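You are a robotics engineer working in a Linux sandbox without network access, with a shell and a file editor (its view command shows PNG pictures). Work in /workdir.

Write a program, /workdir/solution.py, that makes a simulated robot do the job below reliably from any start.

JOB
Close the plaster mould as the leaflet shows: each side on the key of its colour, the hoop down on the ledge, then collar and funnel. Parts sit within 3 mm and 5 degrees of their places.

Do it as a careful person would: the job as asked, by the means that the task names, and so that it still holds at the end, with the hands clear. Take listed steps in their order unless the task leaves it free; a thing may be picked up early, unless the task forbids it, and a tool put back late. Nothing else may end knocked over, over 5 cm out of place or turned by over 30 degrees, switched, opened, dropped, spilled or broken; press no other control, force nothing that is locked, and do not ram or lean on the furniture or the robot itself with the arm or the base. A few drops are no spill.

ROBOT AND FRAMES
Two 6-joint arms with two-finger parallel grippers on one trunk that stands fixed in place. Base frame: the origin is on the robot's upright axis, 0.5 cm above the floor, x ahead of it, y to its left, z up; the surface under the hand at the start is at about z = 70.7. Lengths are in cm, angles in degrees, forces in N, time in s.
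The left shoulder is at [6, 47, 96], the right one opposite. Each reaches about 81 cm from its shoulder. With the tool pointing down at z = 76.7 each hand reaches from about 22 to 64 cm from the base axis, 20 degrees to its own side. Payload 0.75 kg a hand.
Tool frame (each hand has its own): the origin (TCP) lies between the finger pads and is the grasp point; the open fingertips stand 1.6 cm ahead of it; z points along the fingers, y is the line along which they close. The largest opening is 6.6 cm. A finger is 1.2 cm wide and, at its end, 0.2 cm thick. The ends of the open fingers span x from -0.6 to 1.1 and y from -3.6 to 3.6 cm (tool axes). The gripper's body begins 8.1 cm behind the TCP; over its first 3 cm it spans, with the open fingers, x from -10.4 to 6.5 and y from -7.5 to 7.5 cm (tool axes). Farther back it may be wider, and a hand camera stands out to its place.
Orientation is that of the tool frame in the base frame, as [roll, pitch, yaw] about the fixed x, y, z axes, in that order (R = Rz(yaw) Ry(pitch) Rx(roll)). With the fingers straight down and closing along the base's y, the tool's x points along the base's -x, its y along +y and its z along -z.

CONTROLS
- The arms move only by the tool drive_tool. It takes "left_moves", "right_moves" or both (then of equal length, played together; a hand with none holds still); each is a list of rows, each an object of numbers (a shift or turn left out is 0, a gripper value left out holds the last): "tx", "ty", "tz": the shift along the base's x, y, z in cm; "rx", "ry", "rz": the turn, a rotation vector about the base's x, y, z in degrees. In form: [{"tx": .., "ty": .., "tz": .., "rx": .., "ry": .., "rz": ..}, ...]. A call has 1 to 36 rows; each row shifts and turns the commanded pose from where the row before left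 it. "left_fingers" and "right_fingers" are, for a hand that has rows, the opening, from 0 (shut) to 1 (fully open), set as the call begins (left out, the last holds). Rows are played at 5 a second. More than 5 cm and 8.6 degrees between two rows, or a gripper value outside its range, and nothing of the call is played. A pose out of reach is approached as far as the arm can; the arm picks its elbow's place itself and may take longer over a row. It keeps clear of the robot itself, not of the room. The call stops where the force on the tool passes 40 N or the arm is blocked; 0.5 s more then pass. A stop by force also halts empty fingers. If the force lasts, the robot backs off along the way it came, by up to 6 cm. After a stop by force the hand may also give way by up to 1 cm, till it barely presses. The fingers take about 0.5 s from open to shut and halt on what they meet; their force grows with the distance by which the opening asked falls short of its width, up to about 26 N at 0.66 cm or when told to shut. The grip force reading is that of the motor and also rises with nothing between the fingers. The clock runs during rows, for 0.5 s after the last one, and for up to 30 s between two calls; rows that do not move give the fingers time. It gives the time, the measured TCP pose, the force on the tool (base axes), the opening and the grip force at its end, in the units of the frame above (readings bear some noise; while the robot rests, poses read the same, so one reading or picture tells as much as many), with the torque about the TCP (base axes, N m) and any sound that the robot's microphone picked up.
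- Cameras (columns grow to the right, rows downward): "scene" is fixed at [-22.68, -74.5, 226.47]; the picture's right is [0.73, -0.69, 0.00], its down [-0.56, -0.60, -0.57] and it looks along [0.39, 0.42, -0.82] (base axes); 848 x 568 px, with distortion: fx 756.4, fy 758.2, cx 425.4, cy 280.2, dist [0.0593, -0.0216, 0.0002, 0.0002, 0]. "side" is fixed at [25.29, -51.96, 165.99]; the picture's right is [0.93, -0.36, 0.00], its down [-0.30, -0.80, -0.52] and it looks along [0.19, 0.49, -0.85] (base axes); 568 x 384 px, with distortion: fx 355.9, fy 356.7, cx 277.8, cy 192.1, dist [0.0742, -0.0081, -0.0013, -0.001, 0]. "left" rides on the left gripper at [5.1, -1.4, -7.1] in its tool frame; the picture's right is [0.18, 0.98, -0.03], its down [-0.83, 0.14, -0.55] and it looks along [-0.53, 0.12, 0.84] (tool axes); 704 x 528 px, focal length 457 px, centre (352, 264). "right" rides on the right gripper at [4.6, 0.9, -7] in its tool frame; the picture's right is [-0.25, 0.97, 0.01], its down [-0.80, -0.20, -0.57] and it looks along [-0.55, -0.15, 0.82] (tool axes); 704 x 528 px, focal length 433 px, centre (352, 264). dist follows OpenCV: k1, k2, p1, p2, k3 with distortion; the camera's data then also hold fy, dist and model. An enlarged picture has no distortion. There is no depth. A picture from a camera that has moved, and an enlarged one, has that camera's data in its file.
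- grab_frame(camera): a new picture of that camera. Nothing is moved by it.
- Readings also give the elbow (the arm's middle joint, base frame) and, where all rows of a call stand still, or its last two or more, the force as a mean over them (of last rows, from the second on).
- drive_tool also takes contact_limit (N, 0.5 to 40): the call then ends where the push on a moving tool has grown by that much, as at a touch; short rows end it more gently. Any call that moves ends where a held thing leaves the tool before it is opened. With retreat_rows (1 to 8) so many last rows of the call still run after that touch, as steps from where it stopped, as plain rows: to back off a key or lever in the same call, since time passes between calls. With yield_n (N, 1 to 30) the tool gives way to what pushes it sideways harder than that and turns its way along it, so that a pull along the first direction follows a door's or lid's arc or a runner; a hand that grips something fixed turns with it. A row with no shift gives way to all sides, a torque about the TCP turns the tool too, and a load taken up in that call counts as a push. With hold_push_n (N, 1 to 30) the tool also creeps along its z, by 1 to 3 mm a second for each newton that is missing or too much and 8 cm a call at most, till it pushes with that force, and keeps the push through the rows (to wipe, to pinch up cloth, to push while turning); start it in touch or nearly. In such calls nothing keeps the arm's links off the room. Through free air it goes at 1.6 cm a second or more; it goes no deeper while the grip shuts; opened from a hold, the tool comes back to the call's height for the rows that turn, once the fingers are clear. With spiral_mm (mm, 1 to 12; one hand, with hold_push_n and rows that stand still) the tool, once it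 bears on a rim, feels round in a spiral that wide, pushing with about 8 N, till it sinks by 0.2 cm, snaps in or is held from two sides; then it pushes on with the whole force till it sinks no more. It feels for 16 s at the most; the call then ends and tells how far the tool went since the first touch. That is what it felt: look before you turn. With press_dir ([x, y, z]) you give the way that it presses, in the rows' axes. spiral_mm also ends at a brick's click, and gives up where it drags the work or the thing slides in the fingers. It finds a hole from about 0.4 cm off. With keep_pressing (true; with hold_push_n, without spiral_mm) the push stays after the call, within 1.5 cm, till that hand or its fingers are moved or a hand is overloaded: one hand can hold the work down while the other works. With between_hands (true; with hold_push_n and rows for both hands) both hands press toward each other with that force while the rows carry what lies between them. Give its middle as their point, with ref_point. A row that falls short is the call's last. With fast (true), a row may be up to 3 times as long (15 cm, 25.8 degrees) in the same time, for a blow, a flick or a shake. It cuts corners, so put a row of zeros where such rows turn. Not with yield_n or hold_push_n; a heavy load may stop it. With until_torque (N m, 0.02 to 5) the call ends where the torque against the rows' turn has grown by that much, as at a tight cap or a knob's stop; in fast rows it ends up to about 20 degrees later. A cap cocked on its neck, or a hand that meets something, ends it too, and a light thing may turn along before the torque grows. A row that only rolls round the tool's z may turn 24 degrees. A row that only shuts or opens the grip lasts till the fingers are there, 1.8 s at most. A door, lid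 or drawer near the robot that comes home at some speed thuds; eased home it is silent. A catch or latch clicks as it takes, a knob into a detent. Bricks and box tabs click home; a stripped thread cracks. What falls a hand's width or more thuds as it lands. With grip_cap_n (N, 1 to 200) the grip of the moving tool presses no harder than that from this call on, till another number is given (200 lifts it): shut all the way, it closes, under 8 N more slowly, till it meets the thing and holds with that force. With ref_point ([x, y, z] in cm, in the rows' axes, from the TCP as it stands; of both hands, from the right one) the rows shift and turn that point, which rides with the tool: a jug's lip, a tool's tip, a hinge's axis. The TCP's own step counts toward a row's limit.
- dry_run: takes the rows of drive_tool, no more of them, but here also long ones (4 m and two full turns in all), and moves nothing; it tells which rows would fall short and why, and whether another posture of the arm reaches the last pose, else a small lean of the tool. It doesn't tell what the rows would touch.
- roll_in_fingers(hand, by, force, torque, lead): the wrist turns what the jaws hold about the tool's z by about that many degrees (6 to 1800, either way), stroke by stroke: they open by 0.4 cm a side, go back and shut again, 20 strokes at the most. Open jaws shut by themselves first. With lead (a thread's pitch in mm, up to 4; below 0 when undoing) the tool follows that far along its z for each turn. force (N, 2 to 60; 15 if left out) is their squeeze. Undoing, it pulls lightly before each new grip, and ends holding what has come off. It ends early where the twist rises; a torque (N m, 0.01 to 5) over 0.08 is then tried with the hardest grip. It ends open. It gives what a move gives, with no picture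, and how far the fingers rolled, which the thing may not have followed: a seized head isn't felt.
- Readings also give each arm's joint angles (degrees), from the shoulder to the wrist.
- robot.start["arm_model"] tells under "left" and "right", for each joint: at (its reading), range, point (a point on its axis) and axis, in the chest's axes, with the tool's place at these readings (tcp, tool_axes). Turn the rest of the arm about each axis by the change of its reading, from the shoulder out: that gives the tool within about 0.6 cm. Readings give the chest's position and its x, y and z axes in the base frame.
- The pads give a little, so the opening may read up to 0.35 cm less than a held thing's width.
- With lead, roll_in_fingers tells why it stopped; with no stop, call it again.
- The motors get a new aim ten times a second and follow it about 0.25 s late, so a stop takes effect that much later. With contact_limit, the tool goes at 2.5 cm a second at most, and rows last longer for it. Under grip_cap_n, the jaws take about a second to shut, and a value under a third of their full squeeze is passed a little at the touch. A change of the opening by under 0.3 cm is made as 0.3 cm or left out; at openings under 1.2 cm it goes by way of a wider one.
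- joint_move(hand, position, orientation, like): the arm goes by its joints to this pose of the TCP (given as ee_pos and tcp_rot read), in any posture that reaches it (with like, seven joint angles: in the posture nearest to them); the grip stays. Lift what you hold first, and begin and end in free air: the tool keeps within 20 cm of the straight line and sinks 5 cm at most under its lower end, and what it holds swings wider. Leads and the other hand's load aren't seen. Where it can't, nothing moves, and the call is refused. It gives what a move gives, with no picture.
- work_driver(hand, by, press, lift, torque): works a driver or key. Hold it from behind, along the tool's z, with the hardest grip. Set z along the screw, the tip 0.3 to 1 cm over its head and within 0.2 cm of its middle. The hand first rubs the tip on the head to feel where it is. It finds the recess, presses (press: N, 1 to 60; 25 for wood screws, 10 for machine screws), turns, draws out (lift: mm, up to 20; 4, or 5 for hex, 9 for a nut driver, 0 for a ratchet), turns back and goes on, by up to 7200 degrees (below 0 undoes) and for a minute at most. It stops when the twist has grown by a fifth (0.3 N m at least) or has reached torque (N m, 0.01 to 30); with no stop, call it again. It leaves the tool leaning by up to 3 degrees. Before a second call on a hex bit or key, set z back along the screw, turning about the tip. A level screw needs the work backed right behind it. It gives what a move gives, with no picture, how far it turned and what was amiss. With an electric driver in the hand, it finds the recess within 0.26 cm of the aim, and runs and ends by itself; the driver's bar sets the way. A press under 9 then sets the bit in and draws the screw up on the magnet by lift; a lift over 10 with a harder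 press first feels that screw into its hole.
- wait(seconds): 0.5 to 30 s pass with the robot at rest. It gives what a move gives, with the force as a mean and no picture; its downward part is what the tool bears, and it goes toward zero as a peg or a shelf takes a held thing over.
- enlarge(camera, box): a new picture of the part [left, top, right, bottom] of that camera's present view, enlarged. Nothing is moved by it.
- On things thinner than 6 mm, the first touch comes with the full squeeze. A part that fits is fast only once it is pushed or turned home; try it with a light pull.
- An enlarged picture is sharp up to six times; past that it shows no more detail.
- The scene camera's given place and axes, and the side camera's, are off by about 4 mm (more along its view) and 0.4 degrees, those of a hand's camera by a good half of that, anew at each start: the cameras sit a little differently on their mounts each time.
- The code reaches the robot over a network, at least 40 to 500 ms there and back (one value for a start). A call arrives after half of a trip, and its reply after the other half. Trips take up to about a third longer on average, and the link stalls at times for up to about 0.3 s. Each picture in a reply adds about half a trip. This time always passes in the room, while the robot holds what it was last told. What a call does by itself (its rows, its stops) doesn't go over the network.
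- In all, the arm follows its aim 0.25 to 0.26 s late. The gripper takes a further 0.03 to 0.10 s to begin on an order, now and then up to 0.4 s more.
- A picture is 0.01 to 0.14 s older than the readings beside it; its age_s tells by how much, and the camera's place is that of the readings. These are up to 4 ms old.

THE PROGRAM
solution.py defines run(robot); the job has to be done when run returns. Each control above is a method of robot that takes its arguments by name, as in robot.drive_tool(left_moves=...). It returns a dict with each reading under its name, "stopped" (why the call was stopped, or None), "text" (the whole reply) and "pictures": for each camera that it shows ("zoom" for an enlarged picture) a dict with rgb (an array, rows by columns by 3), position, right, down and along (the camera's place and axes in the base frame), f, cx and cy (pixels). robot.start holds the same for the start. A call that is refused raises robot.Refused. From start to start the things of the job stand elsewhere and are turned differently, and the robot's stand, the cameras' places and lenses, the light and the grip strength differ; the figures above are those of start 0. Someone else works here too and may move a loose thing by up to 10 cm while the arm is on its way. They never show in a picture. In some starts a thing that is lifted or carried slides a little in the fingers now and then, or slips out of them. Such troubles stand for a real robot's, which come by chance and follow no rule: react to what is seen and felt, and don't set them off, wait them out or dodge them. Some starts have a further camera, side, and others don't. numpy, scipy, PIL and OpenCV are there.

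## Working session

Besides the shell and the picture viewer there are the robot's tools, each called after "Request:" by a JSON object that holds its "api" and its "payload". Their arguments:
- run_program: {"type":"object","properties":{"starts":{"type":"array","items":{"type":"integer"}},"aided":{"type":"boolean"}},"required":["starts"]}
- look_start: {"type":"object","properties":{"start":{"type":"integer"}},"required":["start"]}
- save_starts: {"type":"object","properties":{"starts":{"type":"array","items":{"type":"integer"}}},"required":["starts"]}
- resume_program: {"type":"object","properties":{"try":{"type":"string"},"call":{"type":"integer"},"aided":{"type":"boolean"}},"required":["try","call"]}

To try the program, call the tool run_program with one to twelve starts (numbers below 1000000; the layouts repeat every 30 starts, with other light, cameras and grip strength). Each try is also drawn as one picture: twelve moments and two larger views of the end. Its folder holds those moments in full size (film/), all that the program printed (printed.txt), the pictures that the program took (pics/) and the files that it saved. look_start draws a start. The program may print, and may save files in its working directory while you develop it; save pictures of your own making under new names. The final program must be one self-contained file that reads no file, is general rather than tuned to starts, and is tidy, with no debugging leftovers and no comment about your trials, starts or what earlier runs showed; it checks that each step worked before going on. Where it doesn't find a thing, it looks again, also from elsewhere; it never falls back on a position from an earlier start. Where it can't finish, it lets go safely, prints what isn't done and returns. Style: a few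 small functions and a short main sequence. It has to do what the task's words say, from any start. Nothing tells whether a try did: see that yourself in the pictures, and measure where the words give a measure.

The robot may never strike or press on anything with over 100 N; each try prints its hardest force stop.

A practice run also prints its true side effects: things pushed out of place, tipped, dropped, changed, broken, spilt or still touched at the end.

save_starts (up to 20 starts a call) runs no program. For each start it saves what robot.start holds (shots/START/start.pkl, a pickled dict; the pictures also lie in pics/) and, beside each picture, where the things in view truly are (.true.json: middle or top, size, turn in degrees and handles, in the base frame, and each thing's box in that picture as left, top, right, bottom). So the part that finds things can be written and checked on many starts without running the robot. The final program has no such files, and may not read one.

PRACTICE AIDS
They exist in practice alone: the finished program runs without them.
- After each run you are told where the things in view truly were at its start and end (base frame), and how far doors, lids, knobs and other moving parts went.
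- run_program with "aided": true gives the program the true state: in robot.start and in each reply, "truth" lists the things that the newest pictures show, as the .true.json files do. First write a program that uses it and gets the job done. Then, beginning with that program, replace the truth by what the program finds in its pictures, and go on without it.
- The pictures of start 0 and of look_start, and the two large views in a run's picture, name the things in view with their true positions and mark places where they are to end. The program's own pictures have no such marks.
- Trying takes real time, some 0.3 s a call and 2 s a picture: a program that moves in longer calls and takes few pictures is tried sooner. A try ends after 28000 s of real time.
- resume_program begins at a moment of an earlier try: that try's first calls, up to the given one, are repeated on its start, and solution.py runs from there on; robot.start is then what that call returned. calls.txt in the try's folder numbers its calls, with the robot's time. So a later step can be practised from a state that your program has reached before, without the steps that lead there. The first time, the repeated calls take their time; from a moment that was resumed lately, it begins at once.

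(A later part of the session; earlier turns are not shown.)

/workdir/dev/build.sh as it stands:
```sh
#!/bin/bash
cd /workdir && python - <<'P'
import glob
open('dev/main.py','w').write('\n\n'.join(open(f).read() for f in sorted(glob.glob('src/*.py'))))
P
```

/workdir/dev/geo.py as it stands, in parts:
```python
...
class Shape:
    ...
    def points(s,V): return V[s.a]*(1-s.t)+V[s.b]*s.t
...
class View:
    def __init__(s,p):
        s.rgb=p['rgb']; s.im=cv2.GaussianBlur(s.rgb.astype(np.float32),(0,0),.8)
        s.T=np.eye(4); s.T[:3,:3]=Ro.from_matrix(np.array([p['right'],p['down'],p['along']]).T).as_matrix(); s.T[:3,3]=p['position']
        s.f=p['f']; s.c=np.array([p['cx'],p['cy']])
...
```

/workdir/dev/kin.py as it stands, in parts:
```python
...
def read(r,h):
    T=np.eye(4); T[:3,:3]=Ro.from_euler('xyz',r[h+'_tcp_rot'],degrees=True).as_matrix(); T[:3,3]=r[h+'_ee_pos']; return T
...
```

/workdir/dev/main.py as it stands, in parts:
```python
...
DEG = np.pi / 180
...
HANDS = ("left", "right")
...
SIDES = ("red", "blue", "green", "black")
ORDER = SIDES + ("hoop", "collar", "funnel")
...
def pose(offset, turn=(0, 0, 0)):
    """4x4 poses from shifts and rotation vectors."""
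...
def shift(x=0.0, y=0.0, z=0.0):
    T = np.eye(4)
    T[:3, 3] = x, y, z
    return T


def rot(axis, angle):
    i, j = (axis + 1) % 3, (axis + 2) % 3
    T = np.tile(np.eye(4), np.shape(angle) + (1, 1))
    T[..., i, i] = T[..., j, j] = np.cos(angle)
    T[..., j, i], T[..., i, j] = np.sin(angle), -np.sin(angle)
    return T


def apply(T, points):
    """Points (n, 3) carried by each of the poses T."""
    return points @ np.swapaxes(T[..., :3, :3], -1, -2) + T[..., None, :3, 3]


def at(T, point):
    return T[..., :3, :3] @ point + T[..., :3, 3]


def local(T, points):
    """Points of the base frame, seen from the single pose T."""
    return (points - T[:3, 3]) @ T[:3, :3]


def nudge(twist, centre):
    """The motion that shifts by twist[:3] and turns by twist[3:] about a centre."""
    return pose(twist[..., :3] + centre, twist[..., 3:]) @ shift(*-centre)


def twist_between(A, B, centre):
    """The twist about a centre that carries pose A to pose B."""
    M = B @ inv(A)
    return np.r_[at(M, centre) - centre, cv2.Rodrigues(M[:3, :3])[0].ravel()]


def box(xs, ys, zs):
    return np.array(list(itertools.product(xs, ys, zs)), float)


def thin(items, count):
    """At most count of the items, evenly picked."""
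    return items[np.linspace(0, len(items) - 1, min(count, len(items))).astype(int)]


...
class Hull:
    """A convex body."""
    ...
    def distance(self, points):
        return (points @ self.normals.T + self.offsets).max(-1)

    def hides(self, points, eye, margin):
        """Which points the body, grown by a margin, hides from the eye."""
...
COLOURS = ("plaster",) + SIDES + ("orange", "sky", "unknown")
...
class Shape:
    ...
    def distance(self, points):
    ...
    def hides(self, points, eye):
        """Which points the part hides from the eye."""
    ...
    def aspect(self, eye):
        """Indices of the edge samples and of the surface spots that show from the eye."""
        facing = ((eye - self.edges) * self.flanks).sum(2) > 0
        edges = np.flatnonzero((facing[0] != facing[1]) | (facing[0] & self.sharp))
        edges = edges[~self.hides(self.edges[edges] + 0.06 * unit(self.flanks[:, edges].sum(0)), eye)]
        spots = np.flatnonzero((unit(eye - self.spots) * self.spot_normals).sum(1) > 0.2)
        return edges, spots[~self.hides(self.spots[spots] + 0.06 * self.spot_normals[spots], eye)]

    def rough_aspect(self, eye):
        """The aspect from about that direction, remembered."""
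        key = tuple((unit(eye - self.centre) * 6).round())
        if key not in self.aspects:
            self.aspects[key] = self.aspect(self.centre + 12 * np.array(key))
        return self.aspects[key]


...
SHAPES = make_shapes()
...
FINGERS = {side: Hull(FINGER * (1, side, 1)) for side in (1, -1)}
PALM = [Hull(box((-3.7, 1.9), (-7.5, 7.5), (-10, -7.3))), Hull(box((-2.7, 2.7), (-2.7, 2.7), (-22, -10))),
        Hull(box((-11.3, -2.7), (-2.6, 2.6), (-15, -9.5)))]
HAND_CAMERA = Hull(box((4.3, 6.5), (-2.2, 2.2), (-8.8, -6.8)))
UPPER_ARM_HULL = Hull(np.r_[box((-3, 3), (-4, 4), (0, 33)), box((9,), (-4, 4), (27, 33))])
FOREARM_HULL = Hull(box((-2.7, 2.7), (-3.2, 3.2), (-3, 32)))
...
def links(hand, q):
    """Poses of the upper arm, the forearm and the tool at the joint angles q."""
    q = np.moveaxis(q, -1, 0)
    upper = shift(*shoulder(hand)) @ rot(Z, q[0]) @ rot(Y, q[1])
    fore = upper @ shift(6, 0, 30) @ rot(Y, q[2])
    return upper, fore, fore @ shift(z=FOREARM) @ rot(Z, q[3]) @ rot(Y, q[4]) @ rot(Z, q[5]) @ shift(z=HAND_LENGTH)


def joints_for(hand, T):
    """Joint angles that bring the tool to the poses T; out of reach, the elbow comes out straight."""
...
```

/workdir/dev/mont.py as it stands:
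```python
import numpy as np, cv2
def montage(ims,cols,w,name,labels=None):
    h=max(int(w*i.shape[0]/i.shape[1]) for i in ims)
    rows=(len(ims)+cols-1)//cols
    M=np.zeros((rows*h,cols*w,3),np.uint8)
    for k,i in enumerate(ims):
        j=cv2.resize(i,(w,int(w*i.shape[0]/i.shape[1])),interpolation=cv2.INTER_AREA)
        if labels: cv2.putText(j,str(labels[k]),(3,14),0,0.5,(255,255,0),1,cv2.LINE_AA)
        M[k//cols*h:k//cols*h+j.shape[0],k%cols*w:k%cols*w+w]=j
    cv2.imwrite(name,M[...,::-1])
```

```bash
cd /workdir && cat > src/b_views.py <<'EOF'
# ---------------------------------------------------------------- pictures

Posture = namedtuple("Posture", "q gap")


def ramp(value, zero, one):
    return np.clip((value - zero) / (one - zero), 0, 1)


def white_of(rgb, fallback):
    """The colour of the whitest things in a picture, if it shows any."""
    pixels = rgb.reshape(-1, 3)[::7]
    white = np.median(pixels[pixels.min(1) >= np.percentile(pixels.min(1), 98.5)], axis=0)
    return white if white.min() > max(0.75 * white.max(), 0.85 * fallback.min()) else fallback


def colour_maps(image):
    """How well each pixel of a white-balanced picture fits each of COLOURS."""
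    r, g, b = cv2.split(image + 0.02)
    high, low = np.maximum(np.maximum(r, g), b), np.minimum(np.minimum(r, g), b)
    return np.stack([
        ramp(low / high, 0.66, 0.78) * ramp(r - 2 * np.maximum(b - r, -0.025), 0.36, 0.46),
        ramp(r / g, 1.5, 1.9) * ramp(b / g, 0.6, 0.8),
        ramp(b / r, 1.35, 1.7) * ramp(b / g, 1.15, 1.3),
        ramp(g / r, 1.15, 1.4) * ramp(g / b, 1.05, 1.2),
        ramp(high, 0.48, 0.36) * ramp(low / high, 0.55, 0.7),
        ramp(r / g, 1.45, 1.7) * ramp(r / b, 2.0, 2.6),
        ramp(b / r, 1.45, 1.8)])


class View:
    """One picture, with the postures of the arms when it was taken."""

    def __init__(self, camera, picture, postures, white):
        self.camera, self.postures = camera, postures
        self.image = cv2.GaussianBlur((picture["rgb"] / white).astype(np.float32), (0, 0), 0.8)
        self.size = np.array(self.image.shape[1::-1])
        self.f, self.centre = picture["f"], np.array([picture["cx"], picture["cy"]])
        axes = np.array([picture["right"], picture["down"], picture["along"]]).T
        self.mount = pose(picture["position"], Rotation.from_matrix(axes).as_rotvec())
        if camera in HANDS:
            self.mount = inv(links(camera, postures[camera].q)[2]) @ self.mount
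        self.colours = colour_maps(self.image)
        self.edge_maps = {}

    def pixels(self, points):
        """Picture places of points given in the camera's frame."""
        return points[..., :2] / np.maximum(points[..., 2:], 0.1) * self.f + self.centre

    def indices(self, points):
        uv = np.clip(self.pixels(points) + 0.5, 0, self.size - 1).astype(int)
        return uv[..., 1], uv[..., 0]

    def edge_distances(self, colour):
        """Pixel distances to the nearest edge beside that colour, for eight directions of its normal."""
        if colour not in self.edge_maps:
            slopes = np.stack([cv2.Sobel(self.image, -1, 1, 0), cv2.Sobel(self.image, -1, 0, 1)])
            dx, dy = np.take_along_axis(slopes, (slopes ** 2).sum(0).argmax(2)[None, ..., None], 3)[..., 0]
            edges = cv2.Canny(np.int16(dx * 1000), np.int16(dy * 1000), 80, 170, L2gradient=True) > 0
            edges &= cv2.dilate(self.colours[colour], np.ones((5, 5))) > 0.5
            direction = np.arctan2(dy[edges], dx[edges]) / np.pi * 8
            blank = np.ones((8,) + edges.shape, np.uint8)
            blank[:, edges] = np.abs((direction - np.arange(8)[:, None] + 4) % 8 - 4) > 1
            self.edge_maps[colour] = np.stack([cv2.distanceTransform(b, cv2.DIST_L2, 3).clip(0, 255).round()
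                                               .astype(np.uint8) for b in blank])
        return self.edge_maps[colour]

    def find_edges(self, uv, normals, spread, colour):
        """How far along its normal the likeliest edge lies from each place, and how clear it is."""
        reach = int(min(2.5 * spread + 3, 60))
        steps = np.arange(-reach, reach + 1.0)
        along = normals[:, ::-1] * (1, -1)
        lines = [np.float32(uv[:, None] + k * along[:, None] + normals[:, None] * steps[:, None]) for k in (0, -1.5, 1.5)]
        profile = sum(cv2.remap(self.image, line, None, cv2.INTER_LINEAR, None, cv2.BORDER_REPLICATE) for line in lines)
        beside = cv2.dilate(cv2.remap(self.colours[colour], lines[0], None, cv2.INTER_LINEAR), np.ones((1, 9)))
        slope = norm(np.gradient(profile / 3, axis=1), axis=2)
        before, here, after = slope[:, :-2], slope[:, 1:-1], slope[:, 2:]
        clarity = (here > before) * (here >= after) * beside[:, 1:-1] * ramp(here, 0.008, 0.04)
        offset = steps[1:-1] + 0.5 * (before - after) / np.minimum(before - 2 * here + after, -1e-6)
        best = np.arange(len(uv)), (clarity * np.exp(-0.5 * (steps[1:-1] / (1.3 * spread + 1)) ** 2)).argmax(1)
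        return offset[best].clip(-reach, reach), clarity[best]
EOF
dev/build.sh; cat > /tmp/t.py <<'EOF'
import sys,pickle,time,glob; sys.path.insert(0,'dev')
from main import *
import kin
from mont import *
PAL=np.array([(255,255,255),(255,0,0),(0,0,255),(0,255,0),(0,0,0),(255,140,0),(0,120,0)])
ims=[];lab=[]
for s,k,c in ((93,1,'left'),(103,1,'right'),(97,1,'scene'),(110,1,'left'),(111,3,'right'),(94,1,'side')):
    r,P,_=pickle.load(open(f'runs/010_start{s}/survey.pkl','rb'))[k]
    po={h:Posture(joints_for(h,kin.read(r,h)),6.6) for h in HANDS}
    t=time.time(); v=View(c,P[c],po,white_of(P[c]['rgb'],np.full(3,170.))); t1=time.time(); E=v.edge_distances(0); print(t1-t,time.time()-t1)
    m=np.clip(np.einsum('chw,cd->hwd',v.colours,PAL),0,255).astype(np.uint8); m[E.min(0)==0]=(255,0,255)
    ims+=[P[c]['rgb'],m]; lab+=[f'{s} {c}','']
montage(ims,4,500,'v/a.jpg',lab)
print(pickle.load(open('shots/0/start.pkl','rb'))['arm_model']['right'].keys())
EOF
python /tmp/t.py
```

```text
0.03036665916442871 0.03994607925415039
0.025767087936401367 0.030409812927246094
0.026057958602905273 0.044677019119262695
0.012582778930664062 0.030510425567626953
0.013802051544189453 0.03445005416870117
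0.006797075271606445 0.0179898738861084
dict_keys(['at', 'range', 'point', 'axis', 'slides', 'tcp', 'tool_axes'])
```

View /workdir/v/a.jpg

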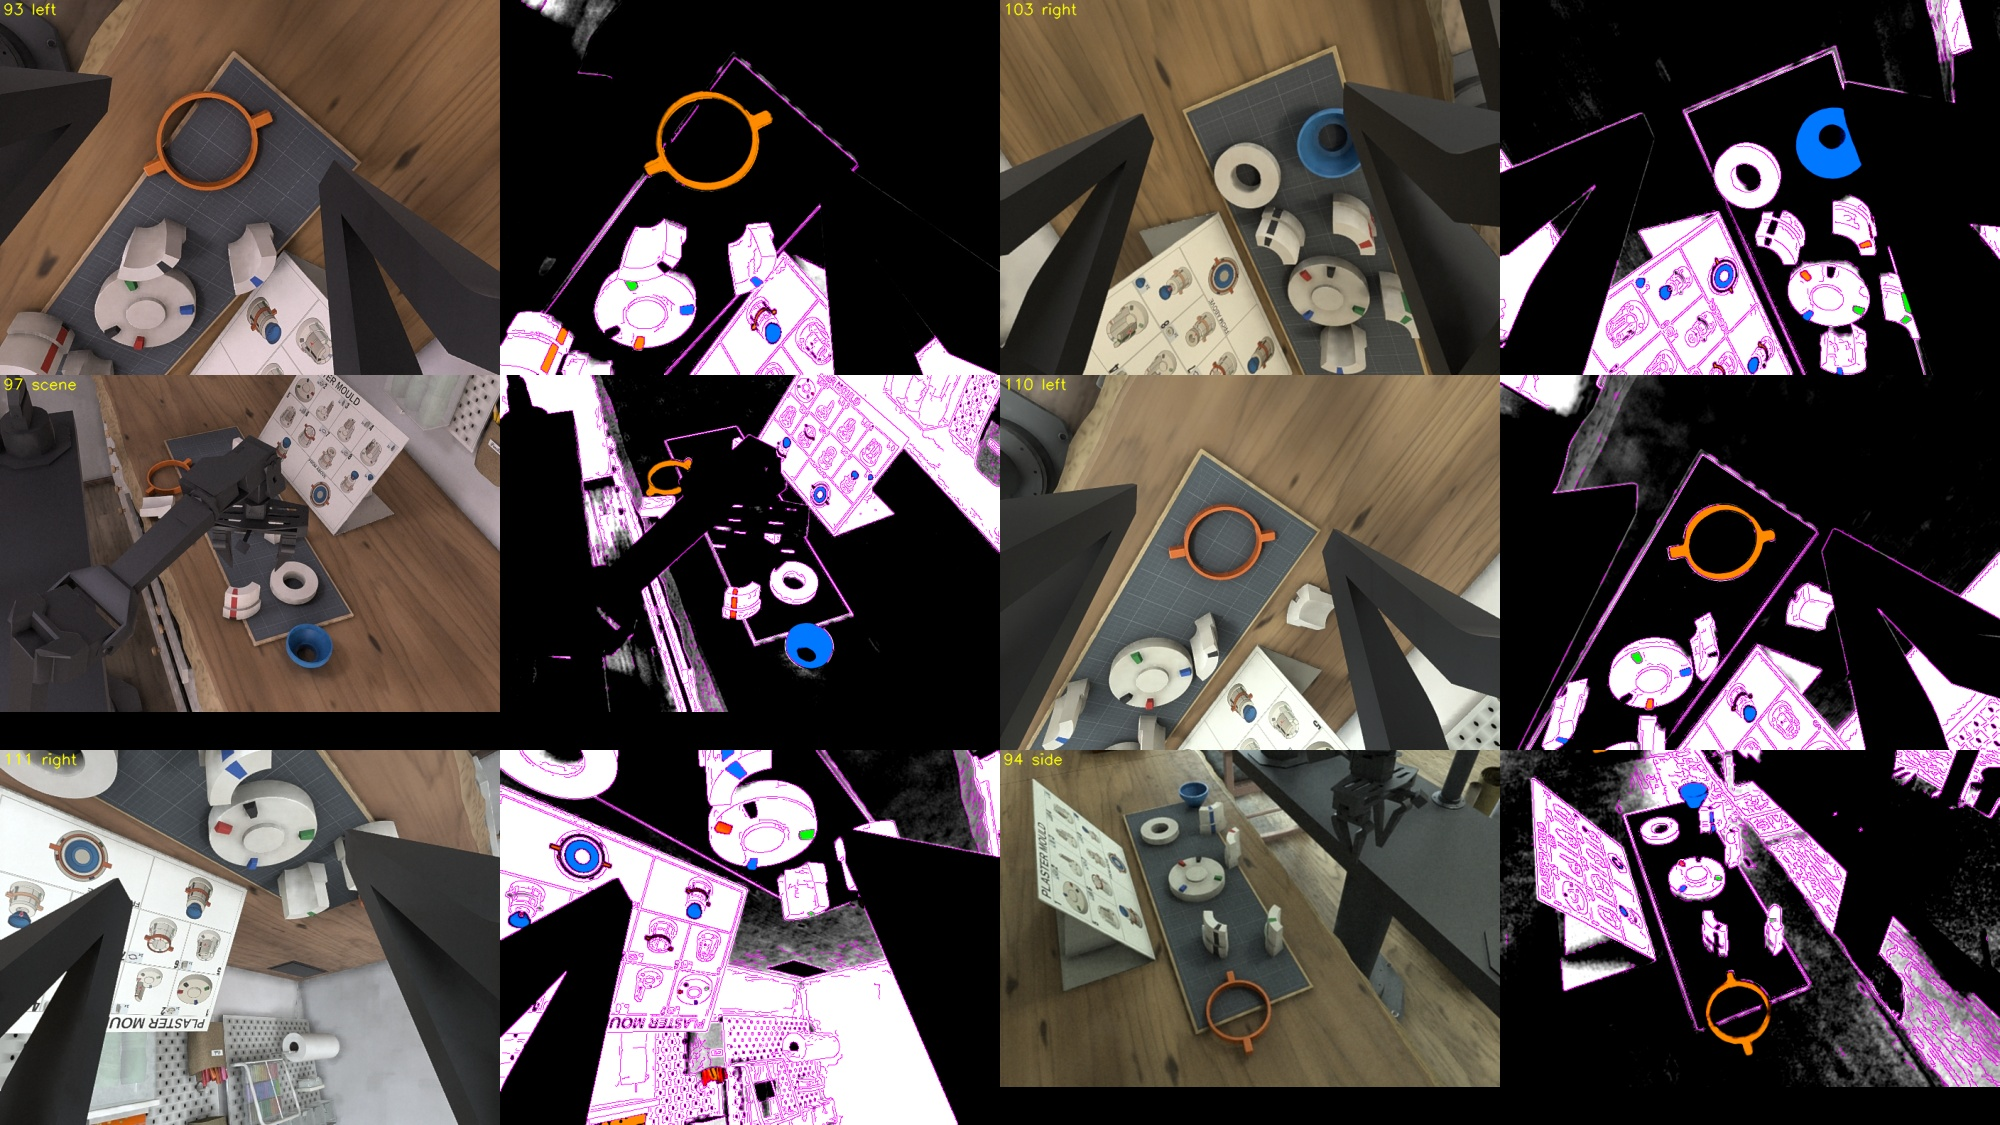

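```bash
cd /workdir && sed -i 's/-0.025), 0.36, 0.46)/-0.025), 0.32, 0.43)/' src/b_views.py && cat > src/c_world.py <<'EOF'
# ---------------------------------------------------------------- what is where

def spread(distance, degrees):
    return np.repeat([distance, degrees * DEG], 3)


WORK_CENTRE = np.array([52.0, 0.0, 72.2])
BOARD_THICKNESS = 1.03
BOARD = Hull(box((-38, 38), (-12.3, 12.3), (-5, 0)))
LEAFLET = Hull(np.r_[box((-21.5, 21.5), (14.3, 31), (-1,)), box((-21.5, 21.5), (33.5, 35), (25.5,))])
JOINT_ERROR = np.array([1.0, 0.9, 1.5, 2.0, 2.5, 3.0]) * DEG
PRIOR = {"scene": spread(0.6, 0.4), "side": spread(0.6, 0.4), "scale": np.array([0.04]),
         **{hand: np.r_[JOINT_ERROR, spread(0.2, 0.3), spread(0.22, 0.3)] for hand in HANDS},
         **{name: spread(1, 10) for name in ("foot",) + ORDER}}


class World:
    """A Kalman filter over the poses and the scale of the parts and the errors of cameras and arms."""

    def __init__(self):
        ends = np.cumsum([len(s) for s in PRIOR.values()])
        self.slots = {key: np.arange(end - len(s), end) for (key, s), end in zip(PRIOR.items(), ends)}
        self.x = np.zeros(ends[-1])
        self.P = np.diag(np.concatenate(list(PRIOR.values())) ** 2)
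        self.postures, self.anchors, self.holders = {}, {}, {}
        self.board, self.leaflet = shift(*WORK_CENTRE) @ rot(Z, -90 * DEG), None

    @property
    def scale(self):
        return 1.03 + self.error("scale")[0]

    def error(self, key):
        return self.x[self.slots[key]]

    def loosen(self, key, amount):
        slots = self.slots[key][:len(amount)]
        self.P[slots, slots] += amount ** 2

    def put(self, name, T, amount, hand=None):
        """Start afresh with a part at the pose T; with a hand, it rides along with that hand."""
        self.anchors[name], self.holders[name] = inv(self.tool(hand)) @ T if hand else T, hand
        slots = self.slots[name]
        self.x[slots] = self.P[slots] = self.P[:, slots] = 0
        self.loosen(name, amount)

    def forget(self, name):
        self.anchors.pop(name, None)
        self.holders.pop(name, None)

    def arm(self, hand, q):
        base = nudge(self.error(hand)[6:12], WORK_CENTRE)
        return [base @ T for T in links(hand, q + self.error(hand)[:6])]

    def tool(self, hand, q=None):
        return self.arm(hand, self.postures[hand].q if q is None else q)[2]

    def joints(self, hand, T):
        """The joint readings at which the tool is truly at the poses T."""
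        return joints_for(hand, inv(nudge(self.error(hand)[6:12], WORK_CENTRE)) @ T) - self.error(hand)[:6]

    def camera(self, view):
        error = self.error(view.camera)
        mount = view.mount @ pose(error[-6:-3], error[-3:])
        return self.tool(view.camera, view.postures[view.camera].q) @ mount if view.camera in HANDS else mount

    def pose_of(self, name):
        T = self.anchors[name] @ nudge(self.error(name), SHAPES[name].centre)
        return self.tool(self.holders[name]) @ T if self.holders[name] else T

    def middle(self, name, T=None):
        return at(self.pose_of(name) if T is None else T, SHAPES[name].centre * self.scale)

    def hulls(self, hand, posture):
        """The arm's convex pieces with their poses: two fingers, then the rest."""
        upper, fore, tool = self.arm(hand, posture.q)
        return ([(hull, tool @ shift(y=side * posture.gap / 2)) for side, hull in FINGERS.items()]
                + [(hull, tool) for hull in PALM + [HAND_CAMERA]] + [(FOREARM_HULL, fore), (UPPER_ARM_HULL, upper)])

    def shows(self, view, points, but=None):
        """Which points lie in the picture and are hidden by nothing but the named part."""
        C, flat = self.camera(view), points.reshape(-1, 3)
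        eye, seen = C[:3, 3], local(C, flat)
        uv = view.pixels(seen)
        free = (seen[:, 2] > 2) & (uv > 3).all(1) & (uv < view.size - 4).all(1)
        bodies = [] if self.leaflet is None else [(LEAFLET, self.leaflet, 0.5)]
        for hand, posture in view.postures.items():
            pieces = self.hulls(hand, posture)
            bodies += [(*piece, 0.15) for piece in pieces[:2]]
            bodies += [(*piece, 0.7) for piece in pieces[2:] if hand != view.camera]
        for hull, T, margin in bodies:
            free[free] = ~hull.hides(local(T, flat[free]), local(T, eye), margin)
        for name in self.anchors.keys() - {but}:
            T = self.pose_of(name)
            free[free] = ~SHAPES[name].hides(local(T, flat[free]) / self.scale, local(T, eye) / self.scale)
        return free.reshape(points.shape[:-1])

    def jacobian(self, key, pose_now, centre):
        """The twist about a centre that a pose makes for each of the state's numbers under the key."""
        J, T = np.zeros((6, len(self.x))), pose_now()
        for i in self.slots[key]:
            self.x[i] += 1e-3
            J[:, i] = twist_between(T, pose_now(), centre) * 1e3
            self.x[i] -= 1e-3
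        return J

    def outline(self, view, name):
        """Indices of the part's edge samples that show in the view."""
        T, shape = self.pose_of(name), SHAPES[name]
        edges = shape.aspect(local(T, self.camera(view)[:3, 3]) / self.scale)[0]
        return edges[self.shows(view, apply(T, shape.edges[edges] * self.scale), name)]

    def measure(self, view, name, edges, J, reach):
        """For edge samples: their gradients in the state, their offsets in the picture (cm), weights."""
        T, C, shape = self.pose_of(name), self.camera(view), SHAPES[name]
        points = apply(T, shape.edges[edges] * self.scale)
        seen = local(C, points)
        across = np.cross(seen, shape.tangents[edges] @ T[:3, :3].T @ C[:3, :3])
        across /= norm(across[:, :2], axis=1, keepdims=True) + 1e-9
        gradient = across @ C[:3, :3].T
        H = np.c_[gradient, np.cross(points - WORK_CENTRE, gradient)] @ J
        H[:, self.slots["scale"][0]] = (gradient * (points - T[:3, 3])).sum(1) / self.scale
        pixel = seen[:, 2] / view.f
        doubt = min(np.sqrt(((H @ self.P) * H).sum(1).mean()) + 0.02, reach)
        offsets, clarity = view.find_edges(view.pixels(seen), across[:, :2], doubt / pixel.mean(), shape.colour)
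        return H, offsets * pixel, clarity / max(1, clarity.sum() / 30), 0.025 + 0.4 * pixel

    def fit(self, views, prior=None):
        """Update the filter with the edges of all known parts; prior is the state before any rough alignment."""
        prior = self.x.copy() if prior is None else prior
        part_moves = {name: sum(self.jacobian(key, lambda: self.pose_of(name), WORK_CENTRE)
                                for key in (name, hand) if key) for name, hand in self.holders.items()}
        camera_moves = [self.jacobian(v.camera, lambda: self.camera(v), WORK_CENTRE) for v in views]
        known = information = inv(self.P)
        for step, reach in enumerate((0.35, 0.25, 0.16, 0.1, 0.06, 0.04)):
            if step % 3 == 0:
                sights = [(view, name, self.outline(view, name), J - K)
                          for view, K in zip(views, camera_moves) for name, J in part_moves.items()]
            rows = [self.measure(*sight, reach) for sight in sights if len(sight[2]) >= 12]
            if not rows:
                break
            H, offsets, clarity, noise = map(np.concatenate, zip(*rows))
            wanted = offsets + H @ (self.x - prior)
            for slack in (reach, reach / 2, reach / 4):
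                weights = clarity / noise ** 2 / (1 + ((wanted - H @ (self.x - prior)) / (noise + slack)) ** 2) ** 2
                information = known + (H.T * weights) @ H
                self.x = prior + np.linalg.solve(information, (H.T * weights) @ wanted)
        self.P = inv(information)
        self.P = (self.P + self.P.T) / 2


class Matcher:
    """Rates how well a shape fits some views, near each of several poses."""

    def __init__(self, world, views, kind, bases):
        self.shape, self.bases, self.sights = SHAPES[kind], bases, []
        self.centre = world.middle(kind, bases).mean(0)
        self.evidence = np.zeros(len(bases))
        for view in views:
            C = world.camera(view)
            aspects = [self.shape.rough_aspect(local(T, C[:3, 3])) for T in bases]
            edges = np.array([np.resize(thin(e, 70), 70) for e, _ in aspects])
            spots = np.array([self.pick_spots(s) for _, s in aspects])
            points = apply(bases, np.hstack([self.shape.edges[edges], self.shape.spots[spots]]) * world.scale)
            showing = world.shows(view, points, kind)
            if showing.mean() > 0.1:
                tangents = self.shape.tangents[edges] @ np.swapaxes(bases[:, :3, :3], 1, 2) @ C[:3, :3]
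                across = np.cross(local(C, points[:, :70]), tangents)
                directions = np.round(np.arctan2(across[..., 1], across[..., 0]) / np.pi * 8).astype(int) % 8
                self.sights.append((view, inv(C), points, showing, directions, self.shape.spot_colours[spots]))
                self.evidence += showing[:, :70].mean(1)

    def pick_spots(self, spots):
        marks = spots[self.shape.spot_colours[spots] != self.shape.colour]
        return np.resize(np.r_[thin(marks, 10), thin(spots, 20)], 30)

    def __call__(self, moves, blur):
        """Scores from 0 to 1 for each base pose under each move; edges count if within about blur."""
        total = np.zeros((len(self.bases), moves.shape[-3]))
        for view, into_camera, points, showing, directions, colours in self.sights:
            seen = apply(np.float32(into_camera @ moves), np.float32(points[:, None]))
            v, u = view.indices(seen)
            gaps = view.edge_distances(self.shape.colour)[directions[:, None], v[..., :70], u[..., :70]]
            near = 1 / (1 + (gaps / (0.7 + blur * view.f / max(seen[:, 0, :, 2].mean(), 1))) ** 2)
            right = view.colours[colours[:, None], v[..., 70:], u[..., 70:]] * showing[:, None, 70:]
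            fill = (right.sum(2) + 0.5) / (showing[:, 70:].sum(1)[:, None] + 1)
            total += (near * showing[:, None, :70]).mean(2) * fill
        return total / (self.evidence[:, None] + 0.1)

    def climb(self, covariance, blur):
        """The best twist for each base pose, drawn from a covariance and narrowed down, and its score."""
        rng, count = np.random.default_rng(0), len(self.bases)
        best = np.zeros((count, 12, 6))
        for step in range(9):
            centred = best - best.mean(1, keepdims=True)
            root = np.linalg.cholesky(covariance * 0.3 ** step + np.swapaxes(centred, 1, 2) @ centred / 24)
            parents = np.repeat(best, 60 if step == 0 else 16, axis=1)
            twists = np.hstack([best, parents + rng.normal(size=parents.shape) @ np.swapaxes(root, 1, 2)])
            scores = self(nudge(twists, self.centre), max(blur * 0.7 ** step, 0.12))
            odds = scores - 0.002 * ((twists @ inv(covariance)) * twists).sum(2)
            top = np.arange(count)[:, None], np.argsort(-odds, axis=1)[:, :12]
            best = twists[top]
        return best[:, 0], scores[top][:, 0]


def rate(world, views, name, T=None):
    """How well the part fits the views at a pose, and how much of it they show."""
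    matcher = Matcher(world, views, name, (world.pose_of(name) if T is None else T)[None])
    return matcher(np.eye(4)[None], 0.12)[0, 0], matcher.evidence[0]


def refine(world, views, kind, poses, amount):
    """The score and the pose of the best fit near any of the poses."""
    for share in (1, 0.35):
        matcher = Matcher(world, views, kind, poses)
        twists, scores = matcher.climb(np.diag((amount * share) ** 2), amount[0] * share)
        poses = nudge(twists, matcher.centre) @ poses
    return scores.max(), poses[scores.argmax()]


def align(world, view):
    """Correct a camera roughly, by the known part that it shows best; says whether the view is of use."""
    matcher = max((Matcher(world, [view], name, world.pose_of(name)[None]) for name in world.anchors),
                  key=lambda m: m.evidence[0] * m.shape.radius)
    J = world.jacobian(view.camera, lambda: world.camera(view), matcher.centre)
    K = J - world.jacobian("foot", lambda: world.pose_of("foot"), matcher.centre)
    covariance = K @ world.P @ K.T
    doubt = np.sqrt(np.trace(covariance[:3, :3]))
    if doubt > 0.35 and matcher.evidence[0] > 0.35:
        twists, scores = matcher.climb(covariance * 1.5, min(doubt, 1.5))
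        if scores[0] > 0.35:
            world.x -= world.P @ K.T @ np.linalg.solve(covariance, twists[0])
            return True
    return doubt < 0.6


# ---------------------------------------------------------------- finding things

SIDE_RESTS = (0, -93, 98)
REST_TILTS = {"side": SIDE_RESTS, "funnel": (0, 58, 180), "collar": (0, 180)}
YAW_STEPS = {"side": np.arange(0, 360, 15), "foot": np.arange(-20, 21, 8), "hoop": np.arange(0, 180, 10),
             "collar": np.zeros(1), "funnel": np.arange(0, 360, 20)}
TABLE_GRID = np.stack(np.meshgrid(np.arange(-62, 62, 0.5), np.arange(-25, 32, 0.5), [1.2], indexing="ij"), -1)[:, :, 0]


def resting(world, kind, place, turns):
    """Poses of a part that rests, turned so against the board, with its middle over a place."""
    shape, on_board = SHAPES[kind], local(world.board, place)
    T = turns.copy()
    T[:, :2, 3] = on_board[:2] - world.middle(kind, turns)[:, :2]
    T[:, 2, 3] = -apply(turns, shape.edges[::3] * world.scale)[..., 2].min(1)
    if BOARD.distance(on_board * (1, 1, 0)) > 0.01:
        T[:, 2, 3] -= BOARD_THICKNESS
    return world.board @ T


def likely_places(world, views, kind):
    """Places on the table where the views agree on seeing the part's colour."""
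    shape = SHAPES[kind]
    points = apply(world.board, TABLE_GRID)
    votes, voters = 0, 0.3
    for view in views:
        showing = world.shows(view, points)
        votes += showing * view.colours[shape.colour][view.indices(local(world.camera(view), points))]
        voters += showing
    width = {"hoop": 25, "foot": 21, "collar": 17}.get(kind, 9)
    heat = cv2.blur((votes / voters) ** 2, (width, width))
    if kind == "foot":
        heat *= (np.abs(TABLE_GRID[..., :2]) < (32, 14)).all(2)
    places, least = [], max(0.3 * heat.max(), 0.01)
    while heat.max() > least and len(places) < (40 if kind == "foot" else 16):
        places.append(points[np.unravel_index(heat.argmax(), heat.shape)])
        heat[norm(points - places[-1], axis=2) < 4.5] = 0
    return places


def candidates(world, views, kind, count):
    """Up to count distinct (score, pose) of a shape that rests on the table, the best first."""
    turns = np.concatenate([rot(Z, YAW_STEPS[kind] * DEG) @ rot(Y, tilt * DEG) for tilt in REST_TILTS.get(kind, (0,))])
    steps = np.linspace(-3, 3, 9)
    moves, rough = pose(box(steps, steps, (0,))), []
    for place in likely_places(world, views, kind):
        bases = resting(world, kind, place, turns)
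        scores = Matcher(world, views, kind, bases)(moves, 0.5)
        top = np.argsort(-scores.max(1))[:6 if kind == "side" else 3]
        rough.append((scores.max(), moves[scores.argmax(1)[top]] @ bases[top]))
    rough = sorted(rough, key=lambda r: -r[0])[:2 * count + 1]
    found = []
    for score, T in sorted((refine(world, views, kind, poses, spread(0.5, 7)) for _, poses in rough), key=lambda r: -r[0]):
        if score > 0.3 and all(norm(world.middle(kind, T) - world.middle(kind, U)) > 3.5 for _, U in found):
            found.append((score, T))
    return found[:count]


def stripe_shows(world, views, name, T):
    """How far a side at that pose bears the stripe of that name."""
    shape, hits = SHAPES[name], [0.0]
    for view in views:
        C = world.camera(view)
        spots = shape.aspect(local(T, C[:3, 3]) / world.scale)[1]
        points = apply(T, shape.spots[spots[shape.spot_colours[spots] != shape.colour]] * world.scale)
        where = view.indices(local(C, points[world.shows(view, points)]))
        hits += list(view.colours[COLOURS.index(name)][where])
    return np.mean(hits)


def find_foot(world, views):
    """Place the foot by the view that shows it best."""
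    found = [hit for view in views for hit in candidates(world, [view], "foot", 1)]
    score, T = max(found, key=lambda hit: hit[0], default=(0, None))
    if score > 0.45:
        level = shift(*T[:3, 3]) @ rot(Z, np.arctan2(T[1, 0], T[0, 0]))
        world.put("foot", level, np.array([2.5, 2.5, 1.5, 0.1 * DEG, 0.1 * DEG, 4 * DEG]))


def find_leaflet(world, views):
    """Find how far along the board the leaflet stands."""
    world.leaflet = None
    offsets = np.arange(-45, 45.1, 0.5)
    points = apply(world.board, np.array([[(x, 15 + 0.73 * z, z - 1) for z in range(4, 24, 2)] for x in offsets]))
    white = sum(world.shows(view, points) * (view.colours[0][view.indices(local(world.camera(view), points))] - 0.5)
                for view in views)
    world.leaflet = world.board @ shift(offsets[np.convolve(white.sum(1), np.ones(85), "same").argmax()])


def find_parts(world, views):
    """Search the views for the parts whose places aren't known."""
    for name in ("hoop", "funnel", "collar"):
        if name not in world.anchors:
            for _, T in candidates(world, views, name, 1):
                world.put(name, T, spread(0.3, 4))
    missing = [name for name in SIDES if name not in world.anchors]
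    found = [(T, {name: stripe_shows(world, views, name, T) for name in missing})
             for _, T in (candidates(world, views, "side", len(missing)) if missing else [])]
    for T, stripes in sorted(found, key=lambda f: -max(f[1].values())):
        name = max(missing, key=stripes.get)
        if stripes[name] > 0.35 or len(missing) == 1:
            world.put(name, T, spread(0.3, 4))
            missing.remove(name)
EOF
cat > dev/dbg.py <<'EOF'
import numpy as np, cv2
import main as M
from main import *
np.set_printoptions(suppress=True,precision=2,linewidth=200)
NAMES={**{n:n+'-striped mould side' for n in SIDES},'hoop':'mould hoop','collar':'mould collar','funnel':'slip funnel','foot':'mould foot'}
def overlay(world,view,hulls=False):
    im=np.clip(view.image*225,0,255).astype(np.uint8).copy(); C=world.camera(view)
    for n in world.anchors:
        e=world.outline(view,n)
        for u in view.pixels(local(C,apply(world.pose_of(n),SHAPES[n].edges[e]*world.scale))):
            cv2.circle(im,tuple(int(x) for x in np.round(u*16)),14,(255,0,255),-1,cv2.LINE_AA,4)
    if hulls:
        for h,p in view.postures.items():
            for hull,T in world.hulls(h,p)[:2 if h==view.camera else 99]:
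                s=local(C,apply(T,hull.corners))
                if s[:,2].min()>.1: cv2.polylines(im,[cv2.convexHull(view.pixels(s).astype(np.int32))],True,(0,255,0),1)
    return im
def errors(world,truth,names=None):
    out=''
    if 'foot' not in world.anchors or 'mould foot' not in truth: return 'no foot'
    d0=world.middle('foot')-truth['mould foot']['centre']
    for n in names or NAMES:
        t=truth.get(NAMES[n])
        if n not in world.anchors: out+=f' {n}:MISSING'; continue
        if t is None or 'size' not in t: out+=f' {n}:?'; continue
        T=world.pose_of(n); d=world.middle(n)-t['centre']-(0 if n=='foot' else d0)
        tilt=np.degrees(np.arccos(np.clip(T[2,2],-1,1)))-t['tilt']; yaw=(np.degrees(np.arctan2(T[1,0],T[0,0]))-t['yaw']+180)%360-180
        if n=='hoop': yaw=yaw%180-90
        if n in('collar','funnel') or t['tilt']>30: yaw=0
        out+=f' {n[:4]}:{norm(d):.2f}/{tilt:.0f}/{yaw:.0f}'
    return out
EOF
dev/build.sh; cat > dev/t_detect.py <<'EOF'
import sys,pickle,time,glob; sys.path.insert(0,'dev')
from dbg import *
import kin
from mont import *
ims=[];lab=[]
for s in sys.argv[1:]:
    L=pickle.load(open(glob.glob(f'runs/0[01][09]_start{s}/survey.pkl')[0],'rb')); truth=L[-1][2]
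    w=World(); white={c:np.full(3,170.) for c in L[0][1]}; kept=[]; t0=time.time()
    for k in (0,1):
        r,P,_=L[k]
        w.postures={h:Posture(joints_for(h,kin.read(r,h)),6.6) for h in HANDS}
        for c in P: white[c]=white_of(P[c]['rgb'],white[c])
        views=[View(c,P[c],w.postures,white[c]) for c in P]
        if 'foot' not in w.anchors: find_foot(w,views)
        if 'foot' not in w.anchors: print('no foot'); continue
        for h in HANDS: w.loosen(h,JOINT_ERROR*.08)
        for v in sorted(views,key=lambda v:-rate(w,[v],'foot')[1]):
            prior=w.x.copy()
            if align(w,v): w.fit([v],prior); kept.append(v)
        w.board=w.pose_of('foot')
    t1=time.time()
    find_leaflet(w,kept); find_parts(w,kept); t2=time.time(); w.fit(kept); t3=time.time()
    print(s,len(kept),'t %.0f %.0f %.0f'%(t1-t0,t2-t1,t3-t2),'sc %.3f'%(w.scale-truth['mould foot']['size'][0]/14),errors(w,truth),np.array([rate(w,kept,n)[0] for n in NAMES if n in w.anchors]),flush=True)
    ims+=[overlay(w,v,True) for v in views]; lab+=[f'{s} {v.camera}' for v in views]
montage(ims[:12],4,500,'v/a.jpg',lab)
EOF
export OMP_NUM_THREADS=1 OPENBLAS_NUM_THREADS=1; python dev/t_detect.py 93 110 115
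```

```text
93 6 t 3 17 1 sc -0.001  red:0.02/0/-0 blue:0.09/0/0 gree:0.09/0/-0 blac:0.03/0/1 hoop:0.07/0/0 coll:0.08/1/0 funn:0.17/1/0 foot:0.40/0/1 [0.76 0.77 0.81 0.74 0.71 0.8  0.75 0.73]
110 8 t 3 22 1 sc 0.008  red:0.13/0/-0 blue:0.12/0/-0 gree:0.16/-0/0 blac:0.08/0/0 hoop:0.15/1/-1 coll:0.13/0/0 funn:0.26/-2/0 foot:0.35/0/0 [0.77 0.79 0.79 0.71 0.68 0.82 0.71 0.78]
115 8 t 3 22 1 sc -0.001  red:0.08/0/-0 blue:0.06/0/0 gree:0.06/0/-0 blac:0.05/0/0 hoop:0.04/0/-0 coll:0.06/0/0 funn:0.07/-0/0 foot:0.66/0/-0 [0.75 0.72 0.82 0.84 0.46 0.82 0.71 0.75]
```

View /workdir/v/a.jpg

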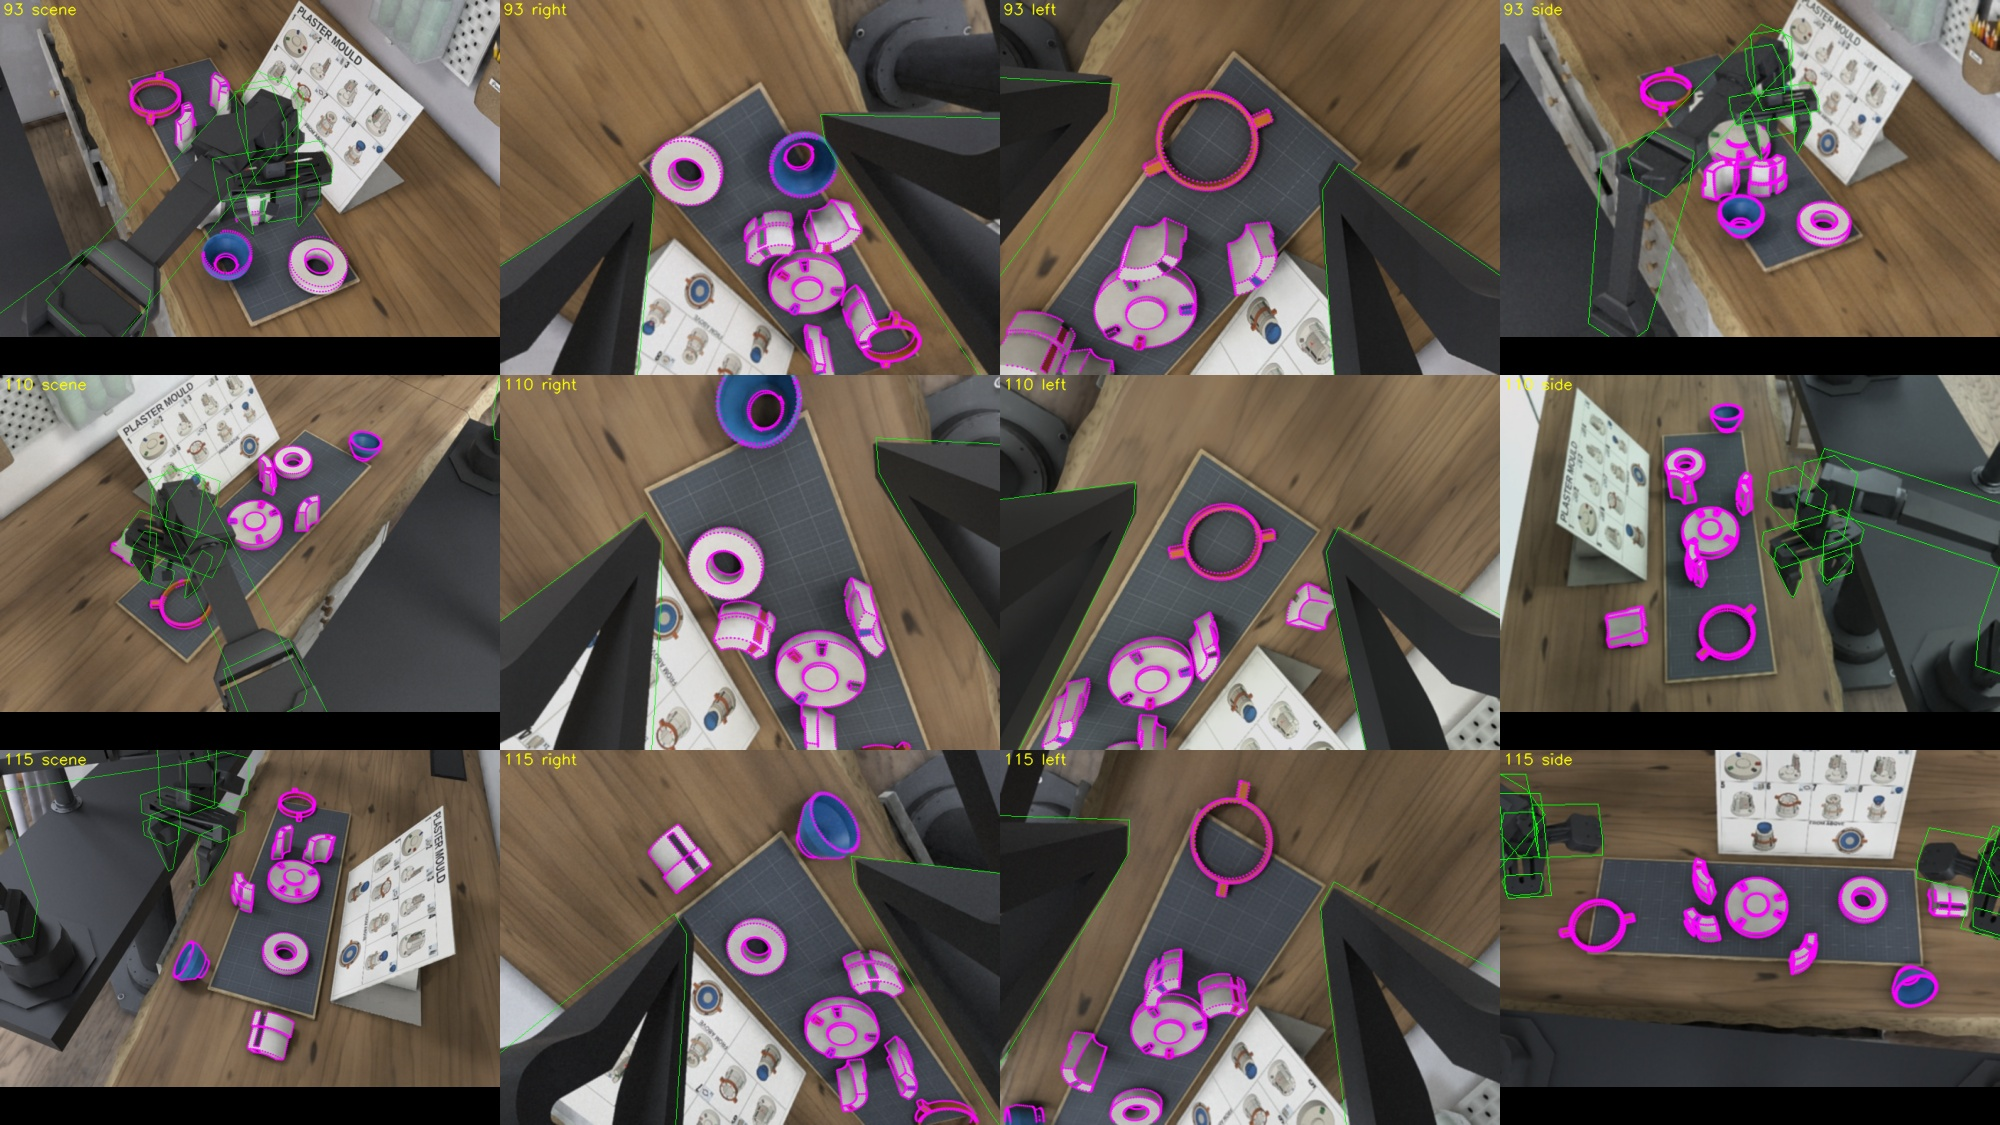

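```bash
cd /workdir && export OMP_NUM_THREADS=1 OPENBLAS_NUM_THREADS=1; (python dev/t_detect.py 92 94 97 102 103 > /tmp/o1 2>&1 &  python dev/t_detect.py 105 106 111 117 > /tmp/o2 2>&1; wait); cat /tmp/o1 /tmp/o2; python -c "
import pickle; print(pickle.load(open('shots/0/start.pkl','rb'))['arm_model']['right']['range'])"
```

```text
92 6 t 3 19 1 sc 0.002  red:0.01/0/0 blue:0.05/0/-0 gree:0.07/-1/0 blac:0.03/0/-0 hoop:0.08/0/-0 coll:0.05/0/0 funn:0.12/1/0 foot:0.72/0/0 [0.77 0.87 0.85 0.78 0.74 0.82 0.76 0.82]
94 7 t 3 14 1 sc -0.001  red:0.11/0/-0 blue:36.71/95/-90 gree:0.09/0/-0 blac:0.06/0/0 hoop:0.10/0/0 coll:0.09/0/0 funn:0.09/1/0 foot:0.35/0/0 [0.76 0.45 0.77 0.76 0.71 0.82 0.67 0.76]
97 5 t 2 12 1 sc 0.008  red:0.15/1/-0 blue:0.06/0/-0 gree:0.14/-1/0 blac:0.20/0/-1 hoop:0.06/-0/0 coll:0.07/1/0 funn:0.12/1/0 foot:0.78/0/-0 [0.82 0.67 0.82 0.79 0.52 0.8  0.6  0.77]
102 6 t 2 15 1 sc 0.002  red:0.03/0/-1 blue:0.03/0/-0 gree:0.12/0/-0 blac:0.06/0/-0 hoop:0.09/1/60 coll:0.11/0/0 funn:0.18/-0/0 foot:0.42/0/0 [0.81 0.85 0.83 0.73 0.67 0.85 0.77 0.77]
103 8 t 3 22 1 sc 0.011  red:0.17/0/-0 blue:0.04/0/0 gree:0.06/0/-0 blac:0.12/0/-0 hoop:0.28/0/-0 coll:0.25/0/0 funn:0.19/1/0 foot:0.43/0/-0 [0.72 0.75 0.76 0.78 0.79 0.79 0.75 0.75]
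105 6 t 2 16 1 sc 0.004  red:0.09/0/0 blue:0.14/0/-0 gree:0.22/0/0 blac:0.11/0/-0 hoop:0.15/0/0 coll:0.21/-1/0 funn:0.30/2/0 foot:0.48/0/1 [0.77 0.8  0.81 0.82 0.79 0.85 0.79 0.78]
106 4 t 2 9 0 sc 0.009  red:0.29/0/0 blue:0.04/0/-0 gree:0.10/0/1 blac:0.21/1/-1 hoop:0.28/0/0 coll:0.35/1/0 funn:0.35/3/0 foot:0.66/0/0 [0.84 0.81 0.84 0.83 0.89 0.85 0.78 0.8 ]
111 7 t 3 19 1 sc -0.003  red:0.19/0/0 blue:0.12/0/-0 gree:0.10/0/-0 blac:0.07/0/0 hoop:0.17/-1/-1 coll:0.21/0/0 funn:0.25/-0/0 foot:0.95/0/-0 [0.74 0.79 0.78 0.83 0.66 0.81 0.66 0.77]
117 8 t 3 15 1 sc 0.005  red:MISSING blue:MISSING green:MISSING blac:0.15/0/-0 hoop:0.10/1/0 coll:0.05/0/0 funn:0.06/0/0 foot:0.71/0/0 [0.76 0.43 0.82 0.69 0.76]
[[-175.0, 175.0], [-104.0, 70.0], [0.0, 0.0], [2.0, 178.0], [-175.0, 175.0], [-105.0, 126.0], [-175.0, 175.0]]
```

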